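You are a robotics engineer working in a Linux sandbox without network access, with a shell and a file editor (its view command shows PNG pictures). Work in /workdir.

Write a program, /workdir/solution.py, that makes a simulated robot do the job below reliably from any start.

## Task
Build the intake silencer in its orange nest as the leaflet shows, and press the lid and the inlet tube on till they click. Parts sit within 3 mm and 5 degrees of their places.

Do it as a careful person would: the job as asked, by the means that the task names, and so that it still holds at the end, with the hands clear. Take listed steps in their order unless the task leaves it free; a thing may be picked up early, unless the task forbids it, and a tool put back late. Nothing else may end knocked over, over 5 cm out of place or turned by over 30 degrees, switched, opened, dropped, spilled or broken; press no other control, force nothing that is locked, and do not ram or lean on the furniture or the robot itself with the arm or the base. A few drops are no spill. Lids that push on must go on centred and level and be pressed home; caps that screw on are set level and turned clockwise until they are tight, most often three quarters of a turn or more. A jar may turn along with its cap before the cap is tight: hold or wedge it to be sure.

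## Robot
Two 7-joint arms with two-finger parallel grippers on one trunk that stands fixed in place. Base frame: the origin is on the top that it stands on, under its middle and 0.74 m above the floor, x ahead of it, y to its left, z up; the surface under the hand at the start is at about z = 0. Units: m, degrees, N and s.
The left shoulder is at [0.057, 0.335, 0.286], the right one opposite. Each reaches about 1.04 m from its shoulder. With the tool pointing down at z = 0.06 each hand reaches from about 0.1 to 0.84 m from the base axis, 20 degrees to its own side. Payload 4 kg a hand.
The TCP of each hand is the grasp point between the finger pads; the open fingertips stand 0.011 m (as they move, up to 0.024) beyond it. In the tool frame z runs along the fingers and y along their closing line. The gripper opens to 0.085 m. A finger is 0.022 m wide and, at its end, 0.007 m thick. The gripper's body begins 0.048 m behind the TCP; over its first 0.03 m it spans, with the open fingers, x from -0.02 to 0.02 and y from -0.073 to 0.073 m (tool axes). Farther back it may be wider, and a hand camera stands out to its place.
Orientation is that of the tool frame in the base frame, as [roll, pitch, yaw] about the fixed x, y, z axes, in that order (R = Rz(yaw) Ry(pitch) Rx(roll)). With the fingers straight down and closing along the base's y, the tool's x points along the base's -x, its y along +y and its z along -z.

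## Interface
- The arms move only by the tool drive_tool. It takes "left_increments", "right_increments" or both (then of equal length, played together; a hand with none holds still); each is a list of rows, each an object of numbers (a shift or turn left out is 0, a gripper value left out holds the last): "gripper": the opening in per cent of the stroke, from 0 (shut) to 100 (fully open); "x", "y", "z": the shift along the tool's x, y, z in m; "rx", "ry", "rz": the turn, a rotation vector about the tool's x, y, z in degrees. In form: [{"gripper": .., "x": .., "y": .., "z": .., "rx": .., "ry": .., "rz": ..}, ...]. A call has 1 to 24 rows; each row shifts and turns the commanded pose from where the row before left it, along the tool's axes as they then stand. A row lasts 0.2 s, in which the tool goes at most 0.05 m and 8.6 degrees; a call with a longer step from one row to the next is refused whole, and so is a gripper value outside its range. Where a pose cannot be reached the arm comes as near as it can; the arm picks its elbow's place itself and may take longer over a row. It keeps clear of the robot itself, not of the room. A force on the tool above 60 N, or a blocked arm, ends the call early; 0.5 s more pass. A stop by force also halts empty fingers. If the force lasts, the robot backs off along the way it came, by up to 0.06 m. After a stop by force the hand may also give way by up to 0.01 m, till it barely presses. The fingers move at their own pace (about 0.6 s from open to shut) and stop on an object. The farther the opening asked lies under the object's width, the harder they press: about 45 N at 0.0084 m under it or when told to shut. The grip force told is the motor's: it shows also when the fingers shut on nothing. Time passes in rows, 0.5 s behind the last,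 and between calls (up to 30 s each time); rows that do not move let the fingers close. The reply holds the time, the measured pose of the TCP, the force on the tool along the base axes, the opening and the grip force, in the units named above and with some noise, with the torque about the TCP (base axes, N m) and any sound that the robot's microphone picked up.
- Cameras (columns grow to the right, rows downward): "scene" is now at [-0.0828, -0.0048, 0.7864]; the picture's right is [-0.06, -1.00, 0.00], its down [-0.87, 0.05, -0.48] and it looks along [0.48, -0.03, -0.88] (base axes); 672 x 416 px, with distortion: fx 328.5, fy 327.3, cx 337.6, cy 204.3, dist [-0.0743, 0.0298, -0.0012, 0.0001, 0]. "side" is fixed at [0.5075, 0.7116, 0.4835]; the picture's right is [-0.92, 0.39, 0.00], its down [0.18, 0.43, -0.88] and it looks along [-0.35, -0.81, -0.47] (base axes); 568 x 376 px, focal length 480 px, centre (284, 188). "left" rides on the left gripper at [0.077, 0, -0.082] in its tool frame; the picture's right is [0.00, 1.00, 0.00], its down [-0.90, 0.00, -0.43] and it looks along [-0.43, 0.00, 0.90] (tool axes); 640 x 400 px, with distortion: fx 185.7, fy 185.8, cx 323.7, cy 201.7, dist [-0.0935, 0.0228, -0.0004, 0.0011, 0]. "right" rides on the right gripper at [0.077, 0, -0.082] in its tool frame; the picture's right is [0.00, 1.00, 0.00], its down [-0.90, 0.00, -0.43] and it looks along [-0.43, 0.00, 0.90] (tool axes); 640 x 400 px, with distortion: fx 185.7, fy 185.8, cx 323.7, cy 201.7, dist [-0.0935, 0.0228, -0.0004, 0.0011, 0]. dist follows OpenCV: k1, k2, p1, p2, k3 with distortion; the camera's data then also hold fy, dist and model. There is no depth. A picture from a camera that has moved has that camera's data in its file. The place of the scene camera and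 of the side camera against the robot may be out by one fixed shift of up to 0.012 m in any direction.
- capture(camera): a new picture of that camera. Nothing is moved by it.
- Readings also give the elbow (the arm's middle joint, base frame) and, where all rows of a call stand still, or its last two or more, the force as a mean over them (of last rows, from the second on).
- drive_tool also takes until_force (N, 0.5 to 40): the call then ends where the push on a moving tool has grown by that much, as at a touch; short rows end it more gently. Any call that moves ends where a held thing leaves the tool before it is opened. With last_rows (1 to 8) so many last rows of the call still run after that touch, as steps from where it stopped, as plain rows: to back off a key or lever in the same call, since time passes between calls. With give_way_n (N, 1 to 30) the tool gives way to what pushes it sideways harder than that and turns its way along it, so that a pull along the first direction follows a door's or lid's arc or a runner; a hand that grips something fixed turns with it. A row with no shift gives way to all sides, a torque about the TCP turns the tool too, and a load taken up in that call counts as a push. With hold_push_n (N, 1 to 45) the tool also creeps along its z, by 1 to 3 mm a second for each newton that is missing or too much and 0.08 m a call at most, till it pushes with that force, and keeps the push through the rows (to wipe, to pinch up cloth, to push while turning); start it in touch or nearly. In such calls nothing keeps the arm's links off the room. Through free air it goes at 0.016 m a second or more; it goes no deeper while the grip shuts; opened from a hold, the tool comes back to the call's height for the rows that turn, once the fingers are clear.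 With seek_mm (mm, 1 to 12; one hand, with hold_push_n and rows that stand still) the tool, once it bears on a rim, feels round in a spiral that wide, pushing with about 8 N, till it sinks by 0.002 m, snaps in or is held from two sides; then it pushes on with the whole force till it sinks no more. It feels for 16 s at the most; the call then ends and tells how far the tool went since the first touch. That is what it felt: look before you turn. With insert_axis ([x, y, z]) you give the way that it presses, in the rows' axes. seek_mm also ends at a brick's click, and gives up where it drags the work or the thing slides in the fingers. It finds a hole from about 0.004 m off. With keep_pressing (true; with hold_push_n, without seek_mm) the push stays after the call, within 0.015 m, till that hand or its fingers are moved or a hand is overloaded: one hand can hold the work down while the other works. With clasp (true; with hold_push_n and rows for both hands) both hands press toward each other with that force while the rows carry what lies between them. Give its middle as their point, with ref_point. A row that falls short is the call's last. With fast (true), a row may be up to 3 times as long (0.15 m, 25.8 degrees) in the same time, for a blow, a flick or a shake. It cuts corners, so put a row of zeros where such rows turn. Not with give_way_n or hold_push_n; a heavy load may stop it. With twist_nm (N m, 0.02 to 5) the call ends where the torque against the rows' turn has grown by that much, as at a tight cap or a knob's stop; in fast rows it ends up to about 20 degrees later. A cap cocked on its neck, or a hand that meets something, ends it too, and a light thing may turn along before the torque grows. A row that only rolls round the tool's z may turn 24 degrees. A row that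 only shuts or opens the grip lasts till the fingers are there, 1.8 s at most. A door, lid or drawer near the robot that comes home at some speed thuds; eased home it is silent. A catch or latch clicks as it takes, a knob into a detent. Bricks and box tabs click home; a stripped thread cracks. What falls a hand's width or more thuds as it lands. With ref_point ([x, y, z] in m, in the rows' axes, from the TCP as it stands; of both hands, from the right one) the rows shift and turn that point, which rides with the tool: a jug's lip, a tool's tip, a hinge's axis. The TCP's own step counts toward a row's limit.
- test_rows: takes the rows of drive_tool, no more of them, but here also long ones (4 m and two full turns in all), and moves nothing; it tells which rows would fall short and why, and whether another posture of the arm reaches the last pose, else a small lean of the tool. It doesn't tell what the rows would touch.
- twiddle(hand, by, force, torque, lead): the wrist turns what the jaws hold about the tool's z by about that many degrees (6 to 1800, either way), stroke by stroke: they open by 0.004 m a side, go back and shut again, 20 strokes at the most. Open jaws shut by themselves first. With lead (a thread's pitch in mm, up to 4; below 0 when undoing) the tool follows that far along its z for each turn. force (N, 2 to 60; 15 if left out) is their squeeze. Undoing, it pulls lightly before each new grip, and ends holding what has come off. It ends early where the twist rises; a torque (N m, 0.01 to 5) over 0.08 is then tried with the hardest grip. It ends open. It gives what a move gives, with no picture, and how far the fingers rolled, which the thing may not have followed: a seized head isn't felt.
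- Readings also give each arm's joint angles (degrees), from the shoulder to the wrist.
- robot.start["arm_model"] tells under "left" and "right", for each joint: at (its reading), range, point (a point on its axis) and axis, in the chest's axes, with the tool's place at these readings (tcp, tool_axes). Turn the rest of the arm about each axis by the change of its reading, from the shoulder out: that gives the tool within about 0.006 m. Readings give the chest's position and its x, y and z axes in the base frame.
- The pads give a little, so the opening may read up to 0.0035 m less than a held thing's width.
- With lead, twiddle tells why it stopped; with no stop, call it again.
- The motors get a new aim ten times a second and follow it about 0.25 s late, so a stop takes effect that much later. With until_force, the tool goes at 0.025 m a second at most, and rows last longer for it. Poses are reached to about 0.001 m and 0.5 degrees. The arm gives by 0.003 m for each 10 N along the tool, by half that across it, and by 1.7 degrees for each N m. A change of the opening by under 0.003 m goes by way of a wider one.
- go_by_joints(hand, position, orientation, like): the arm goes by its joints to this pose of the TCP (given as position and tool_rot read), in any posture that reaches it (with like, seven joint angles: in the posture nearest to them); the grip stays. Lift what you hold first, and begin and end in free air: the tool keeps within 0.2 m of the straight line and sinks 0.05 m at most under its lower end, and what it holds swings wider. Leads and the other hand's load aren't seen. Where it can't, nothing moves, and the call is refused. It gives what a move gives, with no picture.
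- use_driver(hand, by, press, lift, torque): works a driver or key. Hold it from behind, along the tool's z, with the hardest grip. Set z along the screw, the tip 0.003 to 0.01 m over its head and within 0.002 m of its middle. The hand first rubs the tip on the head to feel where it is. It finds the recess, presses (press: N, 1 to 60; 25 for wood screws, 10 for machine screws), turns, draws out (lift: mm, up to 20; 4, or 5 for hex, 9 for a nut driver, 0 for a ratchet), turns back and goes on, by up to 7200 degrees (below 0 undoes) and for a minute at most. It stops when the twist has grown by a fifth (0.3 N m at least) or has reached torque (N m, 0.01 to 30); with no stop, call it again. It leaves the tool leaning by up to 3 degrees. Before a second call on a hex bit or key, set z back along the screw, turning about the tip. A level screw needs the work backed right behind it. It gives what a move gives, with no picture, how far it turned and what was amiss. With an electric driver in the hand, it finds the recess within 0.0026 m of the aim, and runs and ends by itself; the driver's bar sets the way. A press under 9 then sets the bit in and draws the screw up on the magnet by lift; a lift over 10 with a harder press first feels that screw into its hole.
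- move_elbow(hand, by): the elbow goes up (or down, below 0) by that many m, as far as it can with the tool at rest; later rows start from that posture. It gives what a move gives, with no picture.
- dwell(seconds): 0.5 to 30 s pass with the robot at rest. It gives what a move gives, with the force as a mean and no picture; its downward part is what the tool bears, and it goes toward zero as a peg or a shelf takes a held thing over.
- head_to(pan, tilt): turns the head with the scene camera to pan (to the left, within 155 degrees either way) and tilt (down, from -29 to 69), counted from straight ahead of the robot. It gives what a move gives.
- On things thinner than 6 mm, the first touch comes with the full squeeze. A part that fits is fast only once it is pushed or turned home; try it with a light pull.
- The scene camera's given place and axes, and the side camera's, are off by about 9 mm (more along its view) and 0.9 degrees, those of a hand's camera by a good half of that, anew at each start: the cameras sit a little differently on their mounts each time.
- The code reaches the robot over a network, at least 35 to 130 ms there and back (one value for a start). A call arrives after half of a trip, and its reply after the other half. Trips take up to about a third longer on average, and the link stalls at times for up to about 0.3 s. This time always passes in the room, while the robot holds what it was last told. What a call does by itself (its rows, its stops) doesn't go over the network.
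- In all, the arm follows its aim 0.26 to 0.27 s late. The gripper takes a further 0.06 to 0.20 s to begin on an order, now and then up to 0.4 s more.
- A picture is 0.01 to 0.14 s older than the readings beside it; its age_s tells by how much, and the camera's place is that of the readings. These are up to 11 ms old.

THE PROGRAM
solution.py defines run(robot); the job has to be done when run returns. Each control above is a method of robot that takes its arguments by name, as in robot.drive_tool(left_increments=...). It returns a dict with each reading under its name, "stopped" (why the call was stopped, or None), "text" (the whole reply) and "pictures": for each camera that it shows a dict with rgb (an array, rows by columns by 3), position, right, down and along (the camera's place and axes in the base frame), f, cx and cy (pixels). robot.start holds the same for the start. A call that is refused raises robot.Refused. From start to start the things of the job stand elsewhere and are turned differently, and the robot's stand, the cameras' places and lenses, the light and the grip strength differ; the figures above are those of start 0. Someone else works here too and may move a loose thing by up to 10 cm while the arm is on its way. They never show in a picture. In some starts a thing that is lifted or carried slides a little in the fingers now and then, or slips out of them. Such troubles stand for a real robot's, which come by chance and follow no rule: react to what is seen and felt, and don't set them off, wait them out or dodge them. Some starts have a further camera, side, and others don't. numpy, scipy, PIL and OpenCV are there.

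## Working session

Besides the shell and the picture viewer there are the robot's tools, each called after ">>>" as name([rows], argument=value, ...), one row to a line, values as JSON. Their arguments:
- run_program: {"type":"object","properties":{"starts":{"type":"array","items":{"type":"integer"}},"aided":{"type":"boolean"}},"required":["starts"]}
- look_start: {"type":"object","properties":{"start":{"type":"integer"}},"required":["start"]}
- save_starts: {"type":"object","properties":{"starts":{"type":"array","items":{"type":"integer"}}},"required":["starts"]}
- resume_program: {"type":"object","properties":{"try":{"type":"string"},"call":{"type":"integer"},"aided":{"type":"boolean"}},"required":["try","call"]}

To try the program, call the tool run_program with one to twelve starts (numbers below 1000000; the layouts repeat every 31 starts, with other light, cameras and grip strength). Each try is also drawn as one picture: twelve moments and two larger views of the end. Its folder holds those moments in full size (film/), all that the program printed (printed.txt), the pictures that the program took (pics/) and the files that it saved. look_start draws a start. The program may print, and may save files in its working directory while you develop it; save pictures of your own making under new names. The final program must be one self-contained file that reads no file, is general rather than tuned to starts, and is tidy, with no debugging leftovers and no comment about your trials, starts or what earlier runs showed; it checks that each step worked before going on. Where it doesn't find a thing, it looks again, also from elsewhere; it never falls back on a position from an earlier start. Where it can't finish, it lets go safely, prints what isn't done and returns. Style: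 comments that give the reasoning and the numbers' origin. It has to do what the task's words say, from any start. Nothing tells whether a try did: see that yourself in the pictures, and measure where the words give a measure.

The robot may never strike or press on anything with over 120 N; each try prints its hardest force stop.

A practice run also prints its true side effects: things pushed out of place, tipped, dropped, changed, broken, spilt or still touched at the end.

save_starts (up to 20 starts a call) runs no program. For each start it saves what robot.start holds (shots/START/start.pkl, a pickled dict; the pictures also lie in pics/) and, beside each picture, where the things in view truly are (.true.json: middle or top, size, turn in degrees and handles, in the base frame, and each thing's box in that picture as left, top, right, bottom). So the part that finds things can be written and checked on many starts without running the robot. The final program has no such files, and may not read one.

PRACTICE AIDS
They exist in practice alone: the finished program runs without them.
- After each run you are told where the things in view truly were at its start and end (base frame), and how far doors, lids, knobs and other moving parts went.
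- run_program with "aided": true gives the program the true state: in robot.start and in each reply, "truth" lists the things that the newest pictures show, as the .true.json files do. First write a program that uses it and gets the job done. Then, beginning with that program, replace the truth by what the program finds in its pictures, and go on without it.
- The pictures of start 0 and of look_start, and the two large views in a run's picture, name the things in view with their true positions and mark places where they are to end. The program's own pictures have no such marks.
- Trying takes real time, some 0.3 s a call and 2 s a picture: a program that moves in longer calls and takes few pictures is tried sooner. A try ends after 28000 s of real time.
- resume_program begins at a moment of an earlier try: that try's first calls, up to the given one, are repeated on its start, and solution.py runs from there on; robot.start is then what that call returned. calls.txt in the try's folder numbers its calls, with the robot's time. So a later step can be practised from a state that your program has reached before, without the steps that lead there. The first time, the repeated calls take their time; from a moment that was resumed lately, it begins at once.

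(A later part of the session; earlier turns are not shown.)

```bash
cd /workdir; cat src/c_bench.py src/d_parts.py
```

```text
# ----------------------------------------------------------------------------------- the bench

# The nest, measured from the middle of its ring with x toward the wall and the label in front.
PLATE_LOW, PLATE_HIGH = np.array([-58, -60, 0]) * MM, np.array([50, 60, 10]) * MM
PLATE_TOP = PLATE_HIGH[2]
RING_BORE, RING_RADIUS, RING_TOP = 28.6 * MM, 37 * MM, 17.5 * MM
SCREWS, SCREW_RADIUS, SCREW_TOP = grid([-48, 40], [-50, 50], [0]) * MM, 5 * MM, 15 * MM
# The peg board is no part of the silencer, but parts may stand on it or close beside it.
BOARD_LOW, BOARD_HIGH = np.array([-60, -30, 0]) * MM, np.array([60, 30, 12]) * MM
BOSS_LOW, BOSS_HIGH = np.array([-42, -12, 0]) * MM, np.array([42, 12, 17]) * MM  # at either end
# The leaflet: an A3 sheet on a wedge, measured from the middle of its lower edge.
LEAFLET_WIDTH, LEAFLET_DEPTH, LEAFLET_TOP, LEAFLET_SLOPE = 0.42, 0.193, 0.265, 60 * DEG

Spot = namedtuple('Spot', 'origin yaw')


def match_flat(view, centre, reach, height, pattern, yaws):
    """Best place of a flat pattern within reach of centre, and its score (1 is a perfect match).

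    pattern(x, y) gives pairs of a material and the weight that it has at these points.
    """
    step, half = 3 * MM, 30
    size = 2 * (int(reach / step) + half) + 1
    corner = np.array([centre[0], centre[1], height]) - step * (size // 2) * np.array([1, 1, 0])
    plan = {material: view.plan_view(view.materials[material] * view.usable, corner, size, step)
            for material in (GREEN, ORANGE, WHITE, DARK)}
    cells = step * grid(np.arange(-half, half + 1), np.arange(-half, half + 1), [0])
    best = (-1.0, None)
    for yaw in yaws:
        x, y, _ = (cells @ spin(yaw)).T.reshape(3, 2 * half + 1, 2 * half + 1)
        score = sum(cv2.matchTemplate(plan[material], weights.astype(np.float32), cv2.TM_CCORR)
                    for material, weights in pattern(x, y))
        row, column = np.unravel_index(score.argmax(), score.shape)
        if score.max() > best[0]:
            best = (score.max(), Spot((corner + step * np.array([row + half, column + half, 0])) * [1, 1, 0], yaw))
    return best[1], best[0]


def outside_rectangle(x, y, low, high):
    return np.maximum.reduce([low[0] - x, x - high[0], low[1] - y, y - high[1]])


def share(region):
    return region / region.sum()


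def nest_pattern(x, y):
    """Orange with a dark ring and a label. The mat all round tells it from the leaflet's pictures."""
    out, radius = outside_rectangle(x, y, PLATE_LOW, PLATE_HIGH), np.hypot(x, y)
    ring = (radius > RING_BORE) & (radius < RING_RADIUS)
    label = (x < -42 * MM) & (x > -54 * MM) & (np.abs(y) < 26 * MM)
    around = share((out > 2 * MM) & (out < 14 * MM))
    return [(ORANGE, 0.5 * share((out < 0) & ~ring & ~label) - 0.2 * share(ring) - 0.1 * share(label) - 0.3 * around),
            (DARK, 0.1 * share(ring)), (GREEN, 0.4 * around - 0.4 * share(out < 0))]


def board_pattern(x, y):
    out = outside_rectangle(x, y, BOARD_LOW, BOARD_HIGH)
    around = share((out > 2 * MM) & (out < 12 * MM))
    return [(WHITE, 0.7 * share(out < 0) - 0.7 * around), (GREEN, 0.3 * around - 0.3 * share(out < 0))]


def rectangle_outline(camera, low, high):
    """The top edges of a slab whose sides are turned away from the camera: these are sharp."""
    points, tangents = [], []
    for axis, corner, sign in ((0, low, -1), (0, high, 1), (1, low, -1), (1, high, 1)):
        if sign * (camera[axis] - corner[axis]) < 0:
            edge = np.linspace(low + 10 * MM, high - 10 * MM, 20)
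            edge[:, axis], edge[:, 2] = corner[axis], high[2]
            points.append(edge)
            tangents.append(np.tile(np.eye(3)[1 - axis], (20, 1)))
    return np.concatenate(points), np.concatenate(tangents)


def nest_outline(view, origin, axes):
    """The plate's rim and the two edges of the ring against the orange."""
    camera = (view.position - origin) @ axes
    out = heading(np.linspace(0, 2 * np.pi, 72, endpoint=False))
    facing = out @ camera
    pieces = [rectangle_outline(camera, PLATE_LOW, PLATE_HIGH)]
    for radius, level in ((RING_RADIUS, RING_TOP), (RING_BORE, PLATE_TOP)):
        far_side = out[facing < radius]
        pieces.append((radius * far_side + level * UP, np.cross(UP, far_side)))
    return tuple(np.concatenate(piece) for piece in zip(*pieces))


def board_outline(view, origin, axes):
    return rectangle_outline((view.position - origin) @ axes, BOARD_LOW, BOARD_HIGH)


def find_leaflet(view, nest):
    """Matches the leaflet's two rows of orange pictures on pale paper, behind the nest."""
    columns = np.array([-0.153, -0.051, 0.051, 0.153])
    pictures = np.r_[grid(columns, [0.2]), grid(columns[:3], [0.052]), grid([0.12, 0.19], [0.035, 0.1])]
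    paper = np.r_[grid(np.linspace(-0.2, 0.2, 11), [0.008, 0.15]), grid([-0.102, 0], [0.052, 0.2]),
                  grid([-0.2], [0.05, 0.1, 0.2, 0.25])]
    mat = grid(np.linspace(-0.2, 0.2, 11), [-0.012])

    def on_sheet(marks):
        across, up = marks.T
        return np.c_[np.where(up > 0, up * np.cos(LEAFLET_SLOPE), up), -across, np.maximum(up, 0) * np.sin(LEAFLET_SLOPE)]

    maps = {material: cv2.GaussianBlur(view.materials[material], (0, 0), 2) for material in (WHITE, GREEN)}
    maps[ORANGE] = cv2.GaussianBlur(view.materials[[ORANGE, AMBER]].max(0), (0, 0), 4)
    origins = nest.origin + grid(np.arange(0.05, 0.4, 0.008), np.arange(-0.45, 0.45, 0.008), [0]) @ spin(nest.yaw).T
    best = (-1.0, None)
    for yaw in nest.yaw + DEG * np.arange(-30, 31, 3):
        score = sum(weight * sample(maps[material], view.project(origins[:, None] + on_sheet(marks) @ spin(yaw).T)).mean(1)
                    for marks, material, weight in ((pictures, ORANGE, 0.5), (paper, WHITE, 0.3), (mat, GREEN, 0.2)))
        if score.max() > best[0]:
            best = (score.max(), Spot(origins[score.argmax()], yaw))
    return best[1], best[0]


def find_mat(view, nest):
    """Outline of the bench top: the convex hull of the green that reaches up to the nest."""
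    step, size = 5 * MM, 400
    corner = nest.origin - step * (size // 2) * np.array([1, 1, 0])
    green = (view.plan_view(view.materials[GREEN], corner, size, step) > 0.5).astype(np.uint8)
    _, labels = cv2.connectedComponents(cv2.morphologyEx(green, cv2.MORPH_OPEN, np.ones((3, 3))))
    near = labels[size // 2 - 60:size // 2 + 60, size // 2 - 60:size // 2 + 60]
    cells = np.argwhere(np.isin(labels, near[near > 0]))
    hull = cv2.convexHull(cells.astype(np.int32))[:, 0]
    return corner + step * np.c_[hull, np.zeros(len(hull))]


def calibrate(views, nest):
    """A hand camera's mounting error and the nest's true place, from several views of the nest.

    The tool's readings are exact, so whatever changes with the hand's turn and height is due to
    the mount. Returns the mount, the nest and the share of the outline that fits.
    """
    def fitted_at(view, rise):
        spot, _ = match_flat(view, nest.origin, 0.06, PLATE_TOP + rise, nest_pattern, nest.yaw + DEG * np.array([-4, 0, 4]))
        return fit_edges([*spot.origin[:2], rise, spot.yaw], np.array([5 * MM, 5 * MM, 8 * MM, 4 * DEG]),
                         lambda x: ([view], x[:3], spin(x[3])), nest_outline, (4, 3, 2, 2))

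    def seen_from(view):
        x, _ = max((fitted_at(view, rise) for rise in np.arange(-24, 25, 8) * MM), key=lambda result: result[1])
        return view.project(x[:3] + corners @ spin(x[3]).T)

    def place(x):
        return [view.remounted(x[:6]) for view in views], np.r_[x[6:8], 0], spin(x[8])

    def misses(x):
        moved, origin, axes = place(x)
        seen = np.array([view.project(origin + corners @ axes.T) for view in moved])
        return np.r_[(seen - marks).ravel(), (x - guess) / spread]

    # Each view is fitted alone first, which needs no calibration and gives the joint fit its start.
    corners = grid([-0.04, 0.04], [-0.04, 0.04], [PLATE_TOP])
    marks = np.array([seen_from(view) for view in views])
    guess = np.r_[np.zeros(6), nest.origin[:2], nest.yaw]
    spread = np.r_[5 * MM, 5 * MM, 12 * MM, np.full(3, DEG), 20 * MM, 20 * MM, 4 * DEG]
    x = least_squares(misses, guess, x_scale=spread, loss='soft_l1').x
    x, fit = fit_edges(x, spread, place, nest_outline, (3, 2, 1.5, 1.5))
    return x[:6], Spot(np.r_[x[6:8], 0], x[8]), fit


# ----------------------------------------------------------------------------------- the parts

State = namedtuple('State', 'foot axis')  # middle of a part's underside, and the way to its top


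class Part:
    """A body of revolution; all sizes are given in mm.

    profile: its section, from the foot round the outside to the top, as radius, height and the
        material of the face that begins there.
    rings: circles inside the silhouette that show well, as radius and height.
    seat: height of its foot when it is home; entry: the height from which on it can touch anything.
    width, grips, over: the diameter to grip, the heights for that (the best first), and how far the
        fingertips reach past that height.
    snaps: whether it has to be pressed past a catch.
    """

    def __init__(self, name, profile, rings, bore, seat, entry, width, grips, over, snaps=False):
        self.name, self.snaps = name, snaps
        self.bore, self.seat, self.entry, self.width, self.over = np.multiply([bore, seat, entry, width, over], MM)
        self.grips = np.multiply(grips, MM)
        corners = np.array([corner[:2] for corner in profile]) * MM
        self.radius, self.height = corners.max(0)
        self.faces = list(zip(corners, np.roll(corners, -1, 0)))
        self.colours = sorted({corner[2] for corner in profile})

        # The section on a 0.1 mm raster, shrunk by 0.3 mm so that grazing rays do not count as hidden.
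        self.filled = np.zeros((500, 300), np.uint8)
        cv2.fillPoly(self.filled, [np.round(corners / MM * 10 + [0, 10]).astype(np.int32)], 1)
        self.filled = cv2.erode(self.filled, np.ones((7, 7)))

        def circle(radius, height, spacing):
            out = heading(np.linspace(0, 2 * np.pi, int(8 + 2 * np.pi * radius / spacing), endpoint=False))
            return radius * out + height * UP, out

        spacing = (self.radius + self.height) / 30
        self.rims = [np.concatenate(c) for c in zip(*(circle(*corner, spacing) for corner in corners if corner[0] > 0))]
        self.rings = [np.concatenate(c) for c in zip(*(circle(r * MM, z * MM, spacing) for r, z in rings))]
        skin = []
        for (start, end), corner in zip(self.faces, profile):
            if start[0] or end[0]:
                count, (dr, dz) = int(np.ceil(norm(end - start) / (2.5 * spacing))), end - start
                for radius, height in start + (end - start) * ((np.arange(count) + 0.5) / count)[:, None]:
                    points, out = circle(radius, height, 2.5 * spacing)
                    skin.append((points, (dz * out - dr * UP) * radius / (count * len(out)), np.full(len(out), corner[2])))
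        self.skin, self.areas, self.skin_colours = (np.concatenate(c) for c in zip(*skin))

    def middle(self, state):
        return state.foot + state.axis * self.height / 2

    def solid(self, state, margin=0.0):
        return Cylinder(state.foot, state.foot + state.axis * self.height, self.radius, self.bore or -1.0, margin)

    def crosses(self, points, directions):
        """Whether rays from points on the surface pass through the part."""
        along = points[:, None] + np.arange(0.4 * MM, 2 * self.radius + self.height, 1.2 * MM)[:, None] * directions[:, None]
        rows = np.clip(along[..., 2] * 1e4 + 10.5, 0, 499).astype(int)
        columns = np.minimum(np.hypot(along[..., 0], along[..., 1]) * 1e4 + 0.5, 299).astype(int)
        return self.filled[rows, columns].any(1)

    def silhouette(self, camera):
        """Points and tangents of the outline that a camera sees, all in the part's own axes."""
        points, tangents = [self.rims[0]], [np.cross(UP, self.rims[1])]
        for start, end in self.faces:
            dr, dz = end - start
            if dz > 2 * MM:
                radius, height = np.linspace(start, end, int(dz / (1.5 * MM)) + 2)[1:-1].T
                cosine = (start[0] + dr / dz * (camera[2] - start[1])) / max(np.hypot(*camera[:2]), 1e-9)
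                for side in (-1, 1) if abs(cosine) < 1 else ():
                    out = heading(np.arctan2(camera[1], camera[0]) + side * np.arccos(cosine))
                    points.append(radius[:, None] * out + height[:, None] * UP)
                    tangents.append(np.tile(unit(dr * out + dz * UP), (len(radius), 1)))
        points, tangents = np.concatenate(points), np.concatenate(tangents)
        sight = unit(camera - points)
        free = ~self.crosses(points, sight) & ~self.crosses(points, -sight)
        return points[free], tangents[free]

    def outline(self, view, origin, axes, covers):
        camera = (view.position - origin) @ axes
        points, tangents = self.silhouette(camera)
        shown = ~self.crosses(self.rings[0], unit(camera - self.rings[0]))
        points, tangents = np.r_[points, self.rings[0][shown]], np.r_[tangents, np.cross(UP, self.rings[1][shown])]
        shown = in_sight(view.position, origin + points @ axes.T, covers)
        return points[shown], tangents[shown]

    def rate(self, views, state, shifts, covers):
        """How well the pictures bear out this state, shifted by each of the shifts: 0 to 1."""
        axes, scores = axes_along(state.axis), []
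        for view in views:
            camera = (view.position - state.foot) @ axes
            middle = self.middle(state)
            slide = (view.project(middle + shifts) - view.project(middle))[:, None]

            sight = unit(camera - self.skin)
            weights = (self.areas * sight).sum(1)
            shown = weights > 0
            shown[shown] = ~self.crosses(self.skin[shown], sight[shown])
            shown[shown] = in_sight(view.position, state.foot + self.skin[shown] @ axes.T, covers)
            pixels = view.project(state.foot + self.skin[shown] @ axes.T) + slide
            usable = sample(view.usable, pixels) * weights[shown]
            right = sum(sample(view.materials[colour], pixels) * (self.skin_colours[shown] == colour) for colour in self.colours)
            match = (right * usable).sum(1) / np.maximum(usable.sum(1), 0.5 * weights[shown].sum() + 1e-12)

            points, tangents = self.outline(view, state.foot, axes, covers)
            pixels = view.project(state.foot + points @ axes.T)
            normals = unit(view.project(state.foot + (points + 0.1 * MM * tangents) @ axes.T) - pixels)[:, ::-1] * [1, -1]
            usable = sample(view.usable, pixels + slide)
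            step = norm(sample(view.tone, pixels + 1.2 * normals + slide) - sample(view.tone, pixels - 1.2 * normals + slide))
            edge = (ramp(step, 0.02, 0.2) * usable).sum(1) / np.maximum(usable.sum(1), 0.5 * len(points) + 1)
            scores.append(match ** 2 * edge)
        return np.mean(scores, 0)

    def refine(self, views, state, covers, free, reaches=(3, 2, 1.5, 1.5)):
        """Fits the part's edges. free holds rows of a shift and a tipping of the axis that it may make."""
        middle, axes = self.middle(state), axes_along(state.axis)

        def place(x):
            change = x @ free
            turned = Rotation.from_rotvec(change[3:]).as_matrix() @ axes
            return views, middle + change[:3] - turned[:, 2] * self.height / 2, turned

        x, fit = fit_edges(np.zeros(len(free)), np.ones(len(free)), place,
                           lambda view, origin, turned: self.outline(view, origin, turned, covers), reaches)
        _, foot, turned = place(x)
        return State(foot, turned[:, 2]), fit


def in_sight(camera, points, covers):
    """Whether none of the solids near these points hides them."""
    if not covers:
        return np.ones(len(points), bool)
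    along = points[:, None] + np.arange(1, 70, 2.5)[:, None] * MM * unit(camera - points)[:, None]
    return clearance(covers, along).min(1) > -0.3 * MM


# In the leaflet's order. The sizes are read off the parts; the seats follow from the stack: the bowl
# on the plate, core and element on its 4 mm floor, the lid on its shoulder, the tube on the collar.
# The fingertips have to end above the nest's ring (bowl) or the bowl's rim (core and element).
BOWL = Part('bowl', [(0, 0, DARK), (28, 0, DARK), (28, 17, DARK), (26, 17, DARK), (26, 25, DARK), (22.5, 25, DARK),
                     (22.5, 4, DARK), (6.5, 4, ORANGE), (4, 4, DARK), (0, 4, DARK)],
            rings=[(6.5, 4)], bore=22.5, seat=10, entry=17.5, width=56, grips=(15, 18, 10), over=5)
CORE = Part('core', [(0, 0, WHITE), (8, 0, WHITE), (8, 32, WHITE), (5, 36, WHITE), (0, 36, WHITE)],
            rings=[(5, 36)], bore=0, seat=14, entry=20, width=16, grips=(26, 29, 18), over=6)
ELEMENT = Part('element', [(11.5, 0, DARK), (21, 0, DARK), (21, 3, AMBER), (21, 28, DARK), (21, 31, DARK),
                           (11.5, 31, DARK), (11.5, 29, AMBER), (11.5, 2, DARK)],
               rings=[(21, 28), (21, 3), (11.5, 31), (11.5, 0)], bore=11.5, seat=14, entry=35, width=42, grips=(28, 31, 16), over=4.5)
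LID = Part('lid', [(26, 0, DARK), (28, 0, DARK), (28, 28, DARK), (25, 31, DARK), (9, 31, DARK), (9, 37, DARK),
                   (5.2, 37, DARK), (5.2, 27, DARK), (26, 27, DARK)],
           rings=[(17, 31), (21, 31)], bore=0, seat=28, entry=37, width=56, grips=(17, 20), over=7, snaps=True)
TUBE = Part('tube', [(0, 0, BLUE), (4.8, 0, BLUE), (4.8, 10, BLUE), (8, 10, BLUE), (8, 12, BLUE), (6.5, 12, BLUE),
                     (6.5, 42, BLUE), (8, 46, BLUE), (0, 46, BLUE)],
            rings=[(8, 46)], bore=0, seat=55, entry=65, width=13, grips=(28, 32), over=10, snaps=True)
PARTS = (BOWL, CORE, ELEMENT, LID, TUBE)
```

```bash
cd /workdir; cat src/e_world.py src/f_arm.py
```

```text
# --------------------------------------------------------------------------- what stands where

# The robot's own mast: its foot, the plate on top of that, and the pole that leans back to the head.
MAST = [Cylinder([0, 0, 0], [0, 0, 0.095], 0.05, margin=5 * MM),
        box(np.zeros(3), 0.0, [-0.11, -0.025, 0.09], [0.087, 0.025, 0.118], margin=5 * MM),
        Cylinder([0, 0, 0.11], [-0.13, 0, 0.8], 0.02, margin=10 * MM)]
TABLE = Block([UP], [np.zeros(3)])

Find = namedtuple('Find', 'score part state')


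class Bench:
    """The latest knowledge of the nest, the parts and whatever is in the way."""

    def __init__(self, nest, leaflet, mat):
        self.nest, self.leaflet, self.mat = nest, leaflet, mat
        self.board = None
        self.states = {}
        self.seated = []

    def move(self, offset):
        """Shifts everything but the nest."""
        self.leaflet, self.mat = self.leaflet._replace(origin=self.leaflet.origin + offset), self.mat + offset
        self.board = self.board and self.board._replace(origin=self.board.origin + offset)
        self.states = {part: state._replace(foot=state.foot + offset) for part, state in self.states.items()}

    def home(self, part):
        return State(self.nest.origin + part.seat * UP, UP)

    def furniture(self):
        """Leaflet, wall and mast. The margins cover the head camera's error of a centimetre or two."""
        back, side = heading(self.leaflet.yaw), heading(self.leaflet.yaw + np.pi / 2)
        sheet = -back * np.sin(LEAFLET_SLOPE) + UP * np.cos(LEAFLET_SLOPE)
        faces = [0 * back, side * LEAFLET_WIDTH / 2, -side * LEAFLET_WIDTH / 2, back * LEAFLET_DEPTH, UP * LEAFLET_TOP]
        toward = heading(self.nest.yaw)
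        return MAST + [Block([sheet, side, -side, back, UP], self.leaflet.origin + faces, margin=15 * MM),
                       Block([-toward], [toward * (self.mat @ toward).max()])]

    def ring(self):
        return Cylinder(self.nest.origin, self.nest.origin + RING_TOP * UP, RING_RADIUS, RING_BORE)

    def things(self, skip=None):
        """The nest, the peg board with its boss, and the parts."""
        solids = [box(*self.nest, PLATE_LOW, PLATE_HIGH), self.ring()]
        for screw in self.nest.origin + SCREWS @ spin(self.nest.yaw).T:
            solids.append(Cylinder(screw, screw + SCREW_TOP * UP, SCREW_RADIUS))
        if self.board:
            solids += [box(*self.board, BOARD_LOW, BOARD_HIGH, margin=0.5 * MM), box(*self.board, BOSS_LOW, BOSS_HIGH)]
        return solids + [part.solid(state) for part, state in self.states.items() if part is not skip]

    def covers(self, part, near):
        """Whatever may hide some of a part that is at this point."""
        return [self.ring()] * int(norm(near - self.nest.origin) < 0.09) + [
            other.solid(state) for other, state in self.states.items()
            if other is not part and norm(other.middle(state) - near) < 0.09
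            and (other in self.seated or norm((other.middle(state) - near)[:2]) > 0.7 * (part.radius + other.radius))]

    def floor(self, point):
        """Height of the surface under a point."""
        for spot, low, high in ((self.nest, PLATE_LOW, PLATE_HIGH), (self.board, BOARD_LOW, BOARD_HIGH)):
            if spot and outside_rectangle(*((point - spot.origin) @ spin(spot.yaw))[:2], low, high) < 0:
                return high[2]
        return 0.0

    def on_mat(self, points):
        """How far inside the mat's edge these points lie."""
        sides = unit(np.roll(self.mat, -1, 0) - self.mat)
        return -clearance([Block(np.cross(sides, UP), self.mat)], points)

    def resting(self, part, point, axis):
        """The state of a part that stands or lies with its middle over a point."""
        height = part.height / 2 if abs(axis[2]) > 0.5 else part.radius
        return State(np.r_[point[:2], self.floor(point) + height] - axis * part.height / 2, axis)

    def blobs(self, part, views, centre, reach):
        """Up to four places within reach that have the part's colour and about its size."""
        step = 2 * MM
        size = 2 * int(reach / step) + 61
        corner = np.r_[centre[:2] - step * (size // 2), 0.45 * part.height]
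        colours = [colour for colour in part.colours if colour != ORANGE]
        seen = sum(view.plan_view(view.usable, corner, size, step) for view in views)
        plan = sum(view.plan_view(view.materials[colours].max(0) * view.usable, corner, size, step) for view in views)
        plan /= np.maximum(seen, 1)
        width = 0.6 * part.radius / step
        response = cv2.GaussianBlur(plan, (0, 0), width) - cv2.GaussianBlur(plan, (0, 0), 2.5 * width)
        peaks = np.argwhere((response > 0.1) & (response == cv2.dilate(response, np.ones((11, 11)))))
        peaks = peaks[np.argsort(-response[tuple(peaks.T)])]
        points = corner + step * np.c_[peaks, np.zeros(len(peaks))]
        points = points[(norm((points - centre)[:, :2]) < reach) & (self.on_mat(points) > 0)]
        return points[np.any([self.open_to(view.position, points) for view in views], 0)][:4]

    def open_to(self, cameras, points):
        """Whether no furniture stands between camera and point."""
        along = points + np.linspace(0, 0.9, 30)[:, None, None] * (cameras - points)
        return clearance(self.furniture(), along).min(0) > -8 * MM

    def match(self, part, views, point, axes):
        """The best two of these resting poses about a point, by their score alone."""
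        shifts = grid(*[np.arange(-12, 12.1, 2) * MM] * 2, [0])
        covers, finds = self.covers(part, point), []
        for axis in axes:
            state = self.resting(part, point, axis)
            scores = part.rate(views, state, shifts, covers)
            best = part.middle(state) + shifts[scores.argmax()]
            finds.append(Find(scores.max(), part, self.resting(part, best, axis)))
        return sorted(finds, key=lambda find: -find.score)[:2]

    def measure(self, part, views, state):
        """Fits a part in all five freedoms; one that stands on a known surface is then set square on it."""
        covers = self.covers(part, part.middle(state))
        state, fit = part.refine(views, state, covers, np.diag([5 * MM] * 3 + [10 * DEG] * 3))
        square = self.resting(part, part.middle(state), UP * np.sign(state.axis[2]))
        if angle_between(state.axis, square.axis) < 6 * DEG and abs(square.foot[2] - state.foot[2]) < 2.5 * MM:
            state, fit = part.refine(views, square, covers, SLIDING, (2, 1.5))
        return Find(np.sqrt(fit * part.rate(views, state, np.zeros((1, 3)), covers)[0]), part, state)

    def identify(self, views, centre, reach, close):
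        """The loose parts within reach. Close views are measured; a distant one only says about where."""
        finds = []
        for part in PARTS:
            for point in self.blobs(part, views, centre, reach) if part not in self.seated else ():
                rough = self.match(part, views, point, [UP])
                if rough[0].score < 0.7:
                    rough = self.match(part, views, point, RESTING if close else RESTING[::3])
                finds += [self.measure(part, views, find.state) if close else find for find in rough if find.score > 0.1]
        chosen = {}
        for find in sorted(finds, key=lambda find: -find.score):
            apart = all(norm(find.part.middle(find.state) - other.part.middle(other.state))
                        > 0.7 * (find.part.radius + other.part.radius) for other in chosen.values())
            if find.part not in chosen and apart:
                chosen[find.part] = find
        return chosen

    def find_board(self, views, centre, reach):
        """Places the peg board, if the first of these views shows it within reach."""
        spot, score = match_flat(views[0], centre, reach, BOARD_HIGH[2], board_pattern, DEG * np.arange(0, 180, 6))
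        if score > 0.55 and self.open_to(views[0].position, spot.origin[None] + BOARD_HIGH[2] * UP)[0]:
            x, _ = fit_edges([*spot.origin[:2], spot.yaw], np.array([5 * MM, 5 * MM, 5 * DEG]),
                             lambda x: (views, np.r_[x[:2], 0], spin(x[2])), board_outline, (3, 2, 1.5))
            self.board = Spot(np.r_[x[:2], 0], x[2])

    def free_spots(self, part, near):
        """Open places on the mat round the nest for setting a part down, the handiest first."""
        ring = grid(np.arange(0.13, 0.26, 0.03), DEG * np.arange(0, 360, 15))
        spots = self.nest.origin + ring[:, :1] * heading(ring[:, 1])
        room = np.minimum(clearance(self.things(part) + self.furniture(), spots + 5 * MM * UP), self.on_mat(spots))
        cost = norm(spots - near) + ring[:, 0] - 6 * np.minimum(room, 0.1)
        return spots[np.argsort(cost)[room[np.argsort(cost)] > part.radius + 0.025]]


SLIDING = np.eye(6)[:2] * 3 * MM  # the freedoms of a part that can only have slid on its surface
RESTING = [UP, *heading(DEG * np.arange(0, 360, 15)), -UP]  # standing, lying in any direction, upside down


# ------------------------------------------------------------------------------------ the arms

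FULL_GAP = 0.085
PAD_HALF_WIDTH = 11 * MM
WRIST_TO_TCP = 0.31
RISE, CROSS, DROP = 3, 20, 4  # poses in the three legs of a path

Route = namedtuple('Route', 'path joints goal')


def tip_reach(gap):
    """How far the fingertips stand beyond the TCP: they swing on 57 mm links, from 11 mm open to 24 shut."""
    return np.sqrt(0.0571 ** 2 - (0.0376 - (FULL_GAP - gap) / 2) ** 2) - 0.032


def finger_points(gap):
    """Points on the faces of one finger (+y), from the tip to the knuckle, in tool axes."""
    stations = [(0, 11, 7), (12, 11, 9), (25, 11, 11), (37, 14, 19), (48, 20, 31)]  # back from the tip, half width, thickness
    return np.array([[side * half * MM, gap / 2 + layer * thick * MM, tip_reach(gap) - back * MM]
                     for back, half, thick in stations for layer in (0, 1) for side in (-1, 0, 1)])


def hand_shape(gaps):
    """Spheres (middles in tool axes, radii) that fill the hand at each of these openings."""
    half = np.concatenate([finger_points(gap) for gap in gaps] + [grid([-0.02, 0.02], [0.05, 0.073], [-0.05, -0.08])])
    body = np.array([[0, 0, -0.1, 0.04], [0, 0, -0.14, 0.045], [0, 0, -0.19, 0.048], [0, 0, -0.25, 0.048],
                     [0.083, 0, -0.095, 0.032], [0.06, 0, -0.13, 0.03], [0.06, 0, -0.18, 0.035]])  # wrist, camera, brackets
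    return np.r_[half, half * [1, -1, 1], body[:, :3]], np.r_[np.zeros(2 * len(half)), body[:, 3]]


class Arm:
    """One arm: its readings, a model that predicts its moves, and the calls that make them."""

    def __init__(self, job, name):
        self.job, self.name = job, name
        start = job.robot.start
        model, chest = start['arm_model'][name], np.array(start['chest position'])
        self.zero, self.limits = np.radians(model['at']), np.radians(model['range'])
        self.points, self.directions = model['point'] + chest, unit(np.array(model['axis'], float))
        self.tcp, self.tcp_axes = model['tcp'] + chest, np.array(model['tool_axes']).T
        self.shoulder = self.points[1]
        self.column = Cylinder(self.points[0] * [1, 1, 0], np.r_[self.points[0, :2], self.shoulder[2] + 0.05], 0.055)
        self.camera = (start['pictures'][name]['position'] - self.position) @ self.axes
        self.mount = self.nest = None  # the camera's mounting error and the nest as this arm sees it
        self.rest = self.joints  # where it waits while the other arm works

    # Readings.

    def read(self, what):
        return np.array(self.job.reading[f'{self.name}_{what}'], float)

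    @property
    def position(self):
        return self.read('position')

    @property
    def axes(self):
        return Rotation.from_euler('xyz', self.read('tool_rot'), degrees=True).as_matrix()

    @property
    def pose(self):
        x, y, z = self.axes.T
        return np.r_[self.position, np.arctan2(-y[0], y[1]), np.arctan2(x[2], -z[2])]

    @property
    def joints(self):
        return np.radians(self.read('joint angles'))

    @property
    def gap(self):
        return float(np.clip(self.read('finger_gap'), 0, FULL_GAP))

    # The model.

    def forward(self, joints):
        """TCP, tool axes, and a point and the direction of each joint's axis, for rows of joint angles."""
        turn, shift = np.tile(np.eye(3), (len(joints), 1, 1)), np.zeros((len(joints), 3))
        points, directions = [], []
        for point, direction, angle in zip(self.points, self.directions, (joints - self.zero).T):
            points.append(turn @ point + shift)
            directions.append(turn @ direction)
            turn = turn @ Rotation.from_rotvec(angle[:, None] * direction).as_matrix()
            shift = points[-1] - turn @ point
        return turn @ self.tcp + shift, turn @ self.tcp_axes, np.stack(points, 1), np.stack(directions, 1)

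    def follow(self, joints, poses):
        """Goes to nearby poses with the least joint motion, as the controller does."""
        wanted = tool_axes(poses)
        for _ in range(2):
            tcp, axes, points, directions = self.forward(joints)
            error = np.c_[poses[:, :3] - tcp, 0.5 * np.cross(axes, wanted, axis=1).sum(2)]
            slopes = np.concatenate([np.cross(directions, tcp[:, None] - points), directions], 2)
            pull = np.linalg.solve(slopes.transpose(0, 2, 1) @ slopes + 1e-5 * np.eye(6), error[..., None])
            joints = joints + (slopes @ pull)[..., 0]
        return joints, points, norm(error[:, :3])

    def solids(self):
        """This arm, at rest, as an obstacle for the other."""
        tcp, _, points, _ = self.forward(self.rest[None])
        shoulder, elbow, wrist = points[0, [1, 3, 5]]
        return [self.column, Cylinder(shoulder, elbow, 0.05, margin=0.02), Cylinder(elbow, wrist, 0.05, margin=0.02),
                Cylinder(wrist, tcp[0], 0.09, margin=0.025)]

    def room(self, poses, shape, solids):
        """Least distance between the solids and the hand at each pose."""
        middles, radii = shape
        points = poses[..., None, :3] + middles @ np.swapaxes(tool_axes(poses), -1, -2)
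        return (clearance(solids, points) - radii).min(-1)

    def routes(self, goals, costs, gaps, solids, drop=0.0, load=None, start=None, batches=8):
        """Yields paths that the model can play through to one of the goals, the cheapest first.

        A path rises straight up, crosses over, and comes straight down by at least drop. gaps are the
        openings that the fingers will have, load is the shape of a held part, and start is a route
        to carry on from.
        """
        pose, joints = (start.path[-1], start.joints) if start else (self.pose, self.joints)
        large = self.job.bench.furniture() + self.job.other(self).solids() + [self.column]
        shape, everything = hand_shape(gaps), [TABLE] + solids + large

        # The elbow's limits keep the wrist between 0.26 and 0.72 m from the shoulder.
        stretch = norm(goals[:, :3] - WRIST_TO_TCP * tool_axes(goals)[..., 2] - self.shoulder)
        index = np.flatnonzero((stretch > 0.26) & (stretch < 0.72))
        costs = costs + 2 * ramp(stretch, 0.3, 0.26) + 2 * ramp(stretch, 0.68, 0.72)
        index = index[np.argsort(costs[index])][:600]
        index = index[self.room(goals[index], shape, everything) > 0.5 * MM]
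        costs[index] += ramp(self.room(goals[index], shape, large), 0.04, 0)

        # A yaw can be reached turning either way; the last joint, which does most of that, ends at 175 degrees.
        index, laps, lift, bow = grid(index, [-1, 0, 1], [0, 0.025, 0.06, 0.12, 0.22], [0, 0.1, -0.1, 0.2, -0.2]).T
        index = index.astype(int)
        ends = goals[index]
        turn = wrap(ends[:, 3] - pose[3]) + 2 * np.pi * laps
        ends[:, 3] = pose[3] + turn
        here, there = (pose[:3] - self.shoulder), (ends[:, :3] - self.shoulder).T
        sense = np.sign(self.directions[6] @ self.tcp_axes[:, 2])  # the two arms count that joint opposite ways
        roll = sense * joints[6] - turn + wrap(np.arctan2(there[1], there[0]) - np.arctan2(here[1], here[0]))
        order = np.argsort(costs[index] + 0.15 * np.abs(turn) + 0.12 * roll ** 2 + 0.3 * np.abs(ends[:, 4] - pose[4])
                           + 2 * norm(ends[:, :3] - pose[:3]) + 3 * lift + 3 * np.abs(bow))
        order = order[np.abs(roll[order]) < 165 * DEG]

        served = set()
        for batch in np.split(order, 20 * np.arange(1, batches + 1) ** 3)[:batches]:
            batch = batch[::max(1, len(batch) // 60) | 1]  # later batches range wider and sample thinner
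            paths = lay_paths(pose, ends[batch], lift[batch], drop, bow[batch])
            fine = self.clear(paths, shape, load, everything) if len(batch) else []
            if np.any(fine):
                for path, goal, end, good in zip(paths[fine], index[batch][fine], *self.play(joints, paths[fine], large)):
                    if good and goal not in served:
                        served.add(goal)
                        yield Route(path, end, goal)

    def clear(self, paths, shape, load, solids):
        """Whether the hand stays free: by 12 mm while crossing, and no worse than at the start while rising."""
        room = self.room(paths, shape, solids)
        fine = (room[:, :RISE].min(1) > np.minimum(room[:, 0], 0) - MM) & (room[:, RISE + CROSS:].min(1) > 0)
        fine &= room[:, RISE:RISE + CROSS].min(1) > 12 * MM
        if load:
            fine &= self.room(paths[:, RISE:RISE + CROSS], load, solids).min(1) > 6 * MM
        return fine

    def play(self, start, paths, solids):
        """The joints at the end of each path, and whether the arm gets there freely and with margin."""
        joints, good = np.tile(start, (len(paths), 1)), np.ones(len(paths), bool)
        low = np.minimum(self.limits[:, 0] + 5 * DEG, start - 0.5 * DEG)
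        high = np.maximum(self.limits[:, 1] - 5 * DEG, start + 0.5 * DEG)
        shares, least = np.linspace(0, 1, 5)[:, None, None], None
        for poses in paths.transpose(1, 0, 2):
            before = joints
            joints, points, error = self.follow(joints, poses)
            shoulder, elbow, wrist = points[:, 1], points[:, 3], points[:, 5]
            links = np.r_[elbow + 0.5 * shares * (shoulder - elbow), elbow + shares * (wrist - elbow)]
            room = clearance(solids, links).min(0) - 0.05  # the links are 0.1 m thick
            least = np.minimum(room - 5 * MM, 0) if least is None else least
            good &= (room > least) & (error < 0.02) & ((joints > low) & (joints < high)).all(1)
            good &= np.abs(joints - before).max(1) < 25 * DEG  # more means a singular posture is near
        return joints, good

    # Moves.

    def rows(self, poses, gap=None):
        """The rows that lead from the measured pose through these poses."""
        position, axes, rows = self.position, self.axes, []
        for pose in poses:
            turned = tool_axes(pose)
            step = np.r_[(pose[:3] - position) @ axes, Rotation.from_matrix(axes.T @ turned).as_rotvec(degrees=True)]
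            rows.append(dict(zip(('x', 'y', 'z', 'rx', 'ry', 'rz'), step.tolist())))
            if gap is not None:
                rows[-1]['gripper'] = 100 * min(gap / FULL_GAP, 1.0)
            position, axes = pose[:3], turned
        return rows

    def drive(self, rows, **options):
        """Plays rows; says whether they ended at a touch that was asked for, and raises at any other stop."""
        for first in range(0, len(rows), 24):
            stop = self.job.call('drive_tool', **{f'{self.name}_increments': rows[first:first + 24]}, **options)
            if stop and 'left the tool' in stop or stop and not options:
                raise Upset(stop)
            if stop:
                return True
        return False

    def allowed(self, *routes):
        """Asks the controller, which knows the robot's own body better than the model does."""
        keys = [RISE - 1, *range(RISE + 1, RISE + CROSS, 2), -1]  # twelve rows a route
        rows = self.rows(np.concatenate([route.path[keys] for route in routes]))
        return 'fall short' not in self.job.robot.test_rows(**{f'{self.name}_increments': rows})['text']

    def travel(self, path, gap=None, step=0.04):
        """Follows a path leg by leg, easing in and out so that the arm's lag cuts no corner."""
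        poses = []
        for leg in (path[:RISE], path[RISE - 1:RISE + CROSS], path[RISE + CROSS - 1:]):
            change = np.diff(leg, axis=0)
            effort = np.r_[0, np.cumsum(np.maximum(norm(change[:, :3]) / step, norm(change[:, 3:]) / (7.5 * DEG)))]
            if effort[-1] > 0.02:
                count = int(effort[-1]) + 3
                pace = np.minimum(np.minimum(np.arange(count), np.arange(count)[::-1]) + 0.6, 1.6) / 1.6
                along = np.cumsum(pace) / pace.sum() * effort[-1]
                poses += list(np.stack([np.interp(along, effort, column) for column in leg.T], 1))
        self.drive(self.rows(poses + [path[-1]] * 2, gap))
        if norm(self.position - path[-1, :3]) > 0.012 or angle_between(self.axes[:, 2], tool_axes(path[-1])[:, 2]) > 4 * DEG:
            raise Upset(f'the {self.name} arm fell short')

    def settle(self, pose):
        """A long move ends a millimetre or two off; short ones take that out."""
        for _ in range(3):
            turn = Rotation.from_matrix(self.axes.T @ tool_axes(pose)).magnitude()
            if norm(self.position - pose[:3]) < 0.35 * MM and turn < 0.35 * DEG:
                return
            count = int(max(norm(self.position - pose[:3]) / 0.015, turn / (4 * DEG))) + 1
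            start = np.r_[self.position, pose[3] + wrap(self.pose[3] - pose[3]), self.pose[4]]
            self.drive(self.rows([*np.linspace(start, pose, count + 1)[1:], pose, pose]))

    def shift(self, change, step, still=1, **options):
        """Moves straight by change, in rows of at most step."""
        count = int(np.ceil(norm(change) / step + 1e-9))
        row = dict(zip('xyz', (change @ self.axes / count).tolist()))
        return self.drive([row] * count + [{'x': 0.0}] * still, **options)

    def open_to(self, gap):
        self.drive([{'gripper': 100 * min(gap / FULL_GAP, 1.0)}])

    def picture(self):
        """A picture of this hand's camera, with the fingers marked as not usable."""
        view = View(self.job.robot.capture(camera=self.name)['pictures'][self.name])
        view = view if self.mount is None else view.remounted(self.mount)
        finger = np.r_[finger_points(self.gap), grid([-0.02, 0.02], [0.0, 0.073], [-0.07])]
        for piece, side in itertools.product((finger[:18], finger[12:30], finger[24:]), (1, -1)):
            pixels = view.project(self.position + (piece * [1, side, 1]) @ self.axes.T)
            cv2.fillConvexPoly(view.usable, cv2.convexHull(np.round(pixels).astype(np.int32)), 0)
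        view.usable = cv2.erode(view.usable, np.ones((15, 15) if self.mount is None else (5, 5)))
        return view


def lay_paths(start, goals, lift, drop, bow):
    """Paths from one pose to many: up by lift, over (bowed sideways by bow), and down by drop or more."""
    first, last = np.tile(start, (len(goals), 1)), goals.copy()
    first[:, 2] += lift
    last[:, 2] = np.where(lift > 0.03, np.maximum(last[:, 2] + drop, first[:, 2]), last[:, 2] + drop)
    cross = np.linspace(first, last, CROSS + 1, axis=1)[:, 1:]
    along = np.linspace(0, 1, CROSS + 1)[1:, None]
    cross[..., :3] += 4 * along * (1 - along) * (bow[:, None] * unit(np.cross(UP, (last - first)[:, :3])))[:, None]
    return np.concatenate([np.linspace(np.tile(start, (len(goals), 1)), first, RISE, axis=1), cross,
                           np.linspace(last, goals, DROP + 1, axis=1)[:, 1:]], 1)
```

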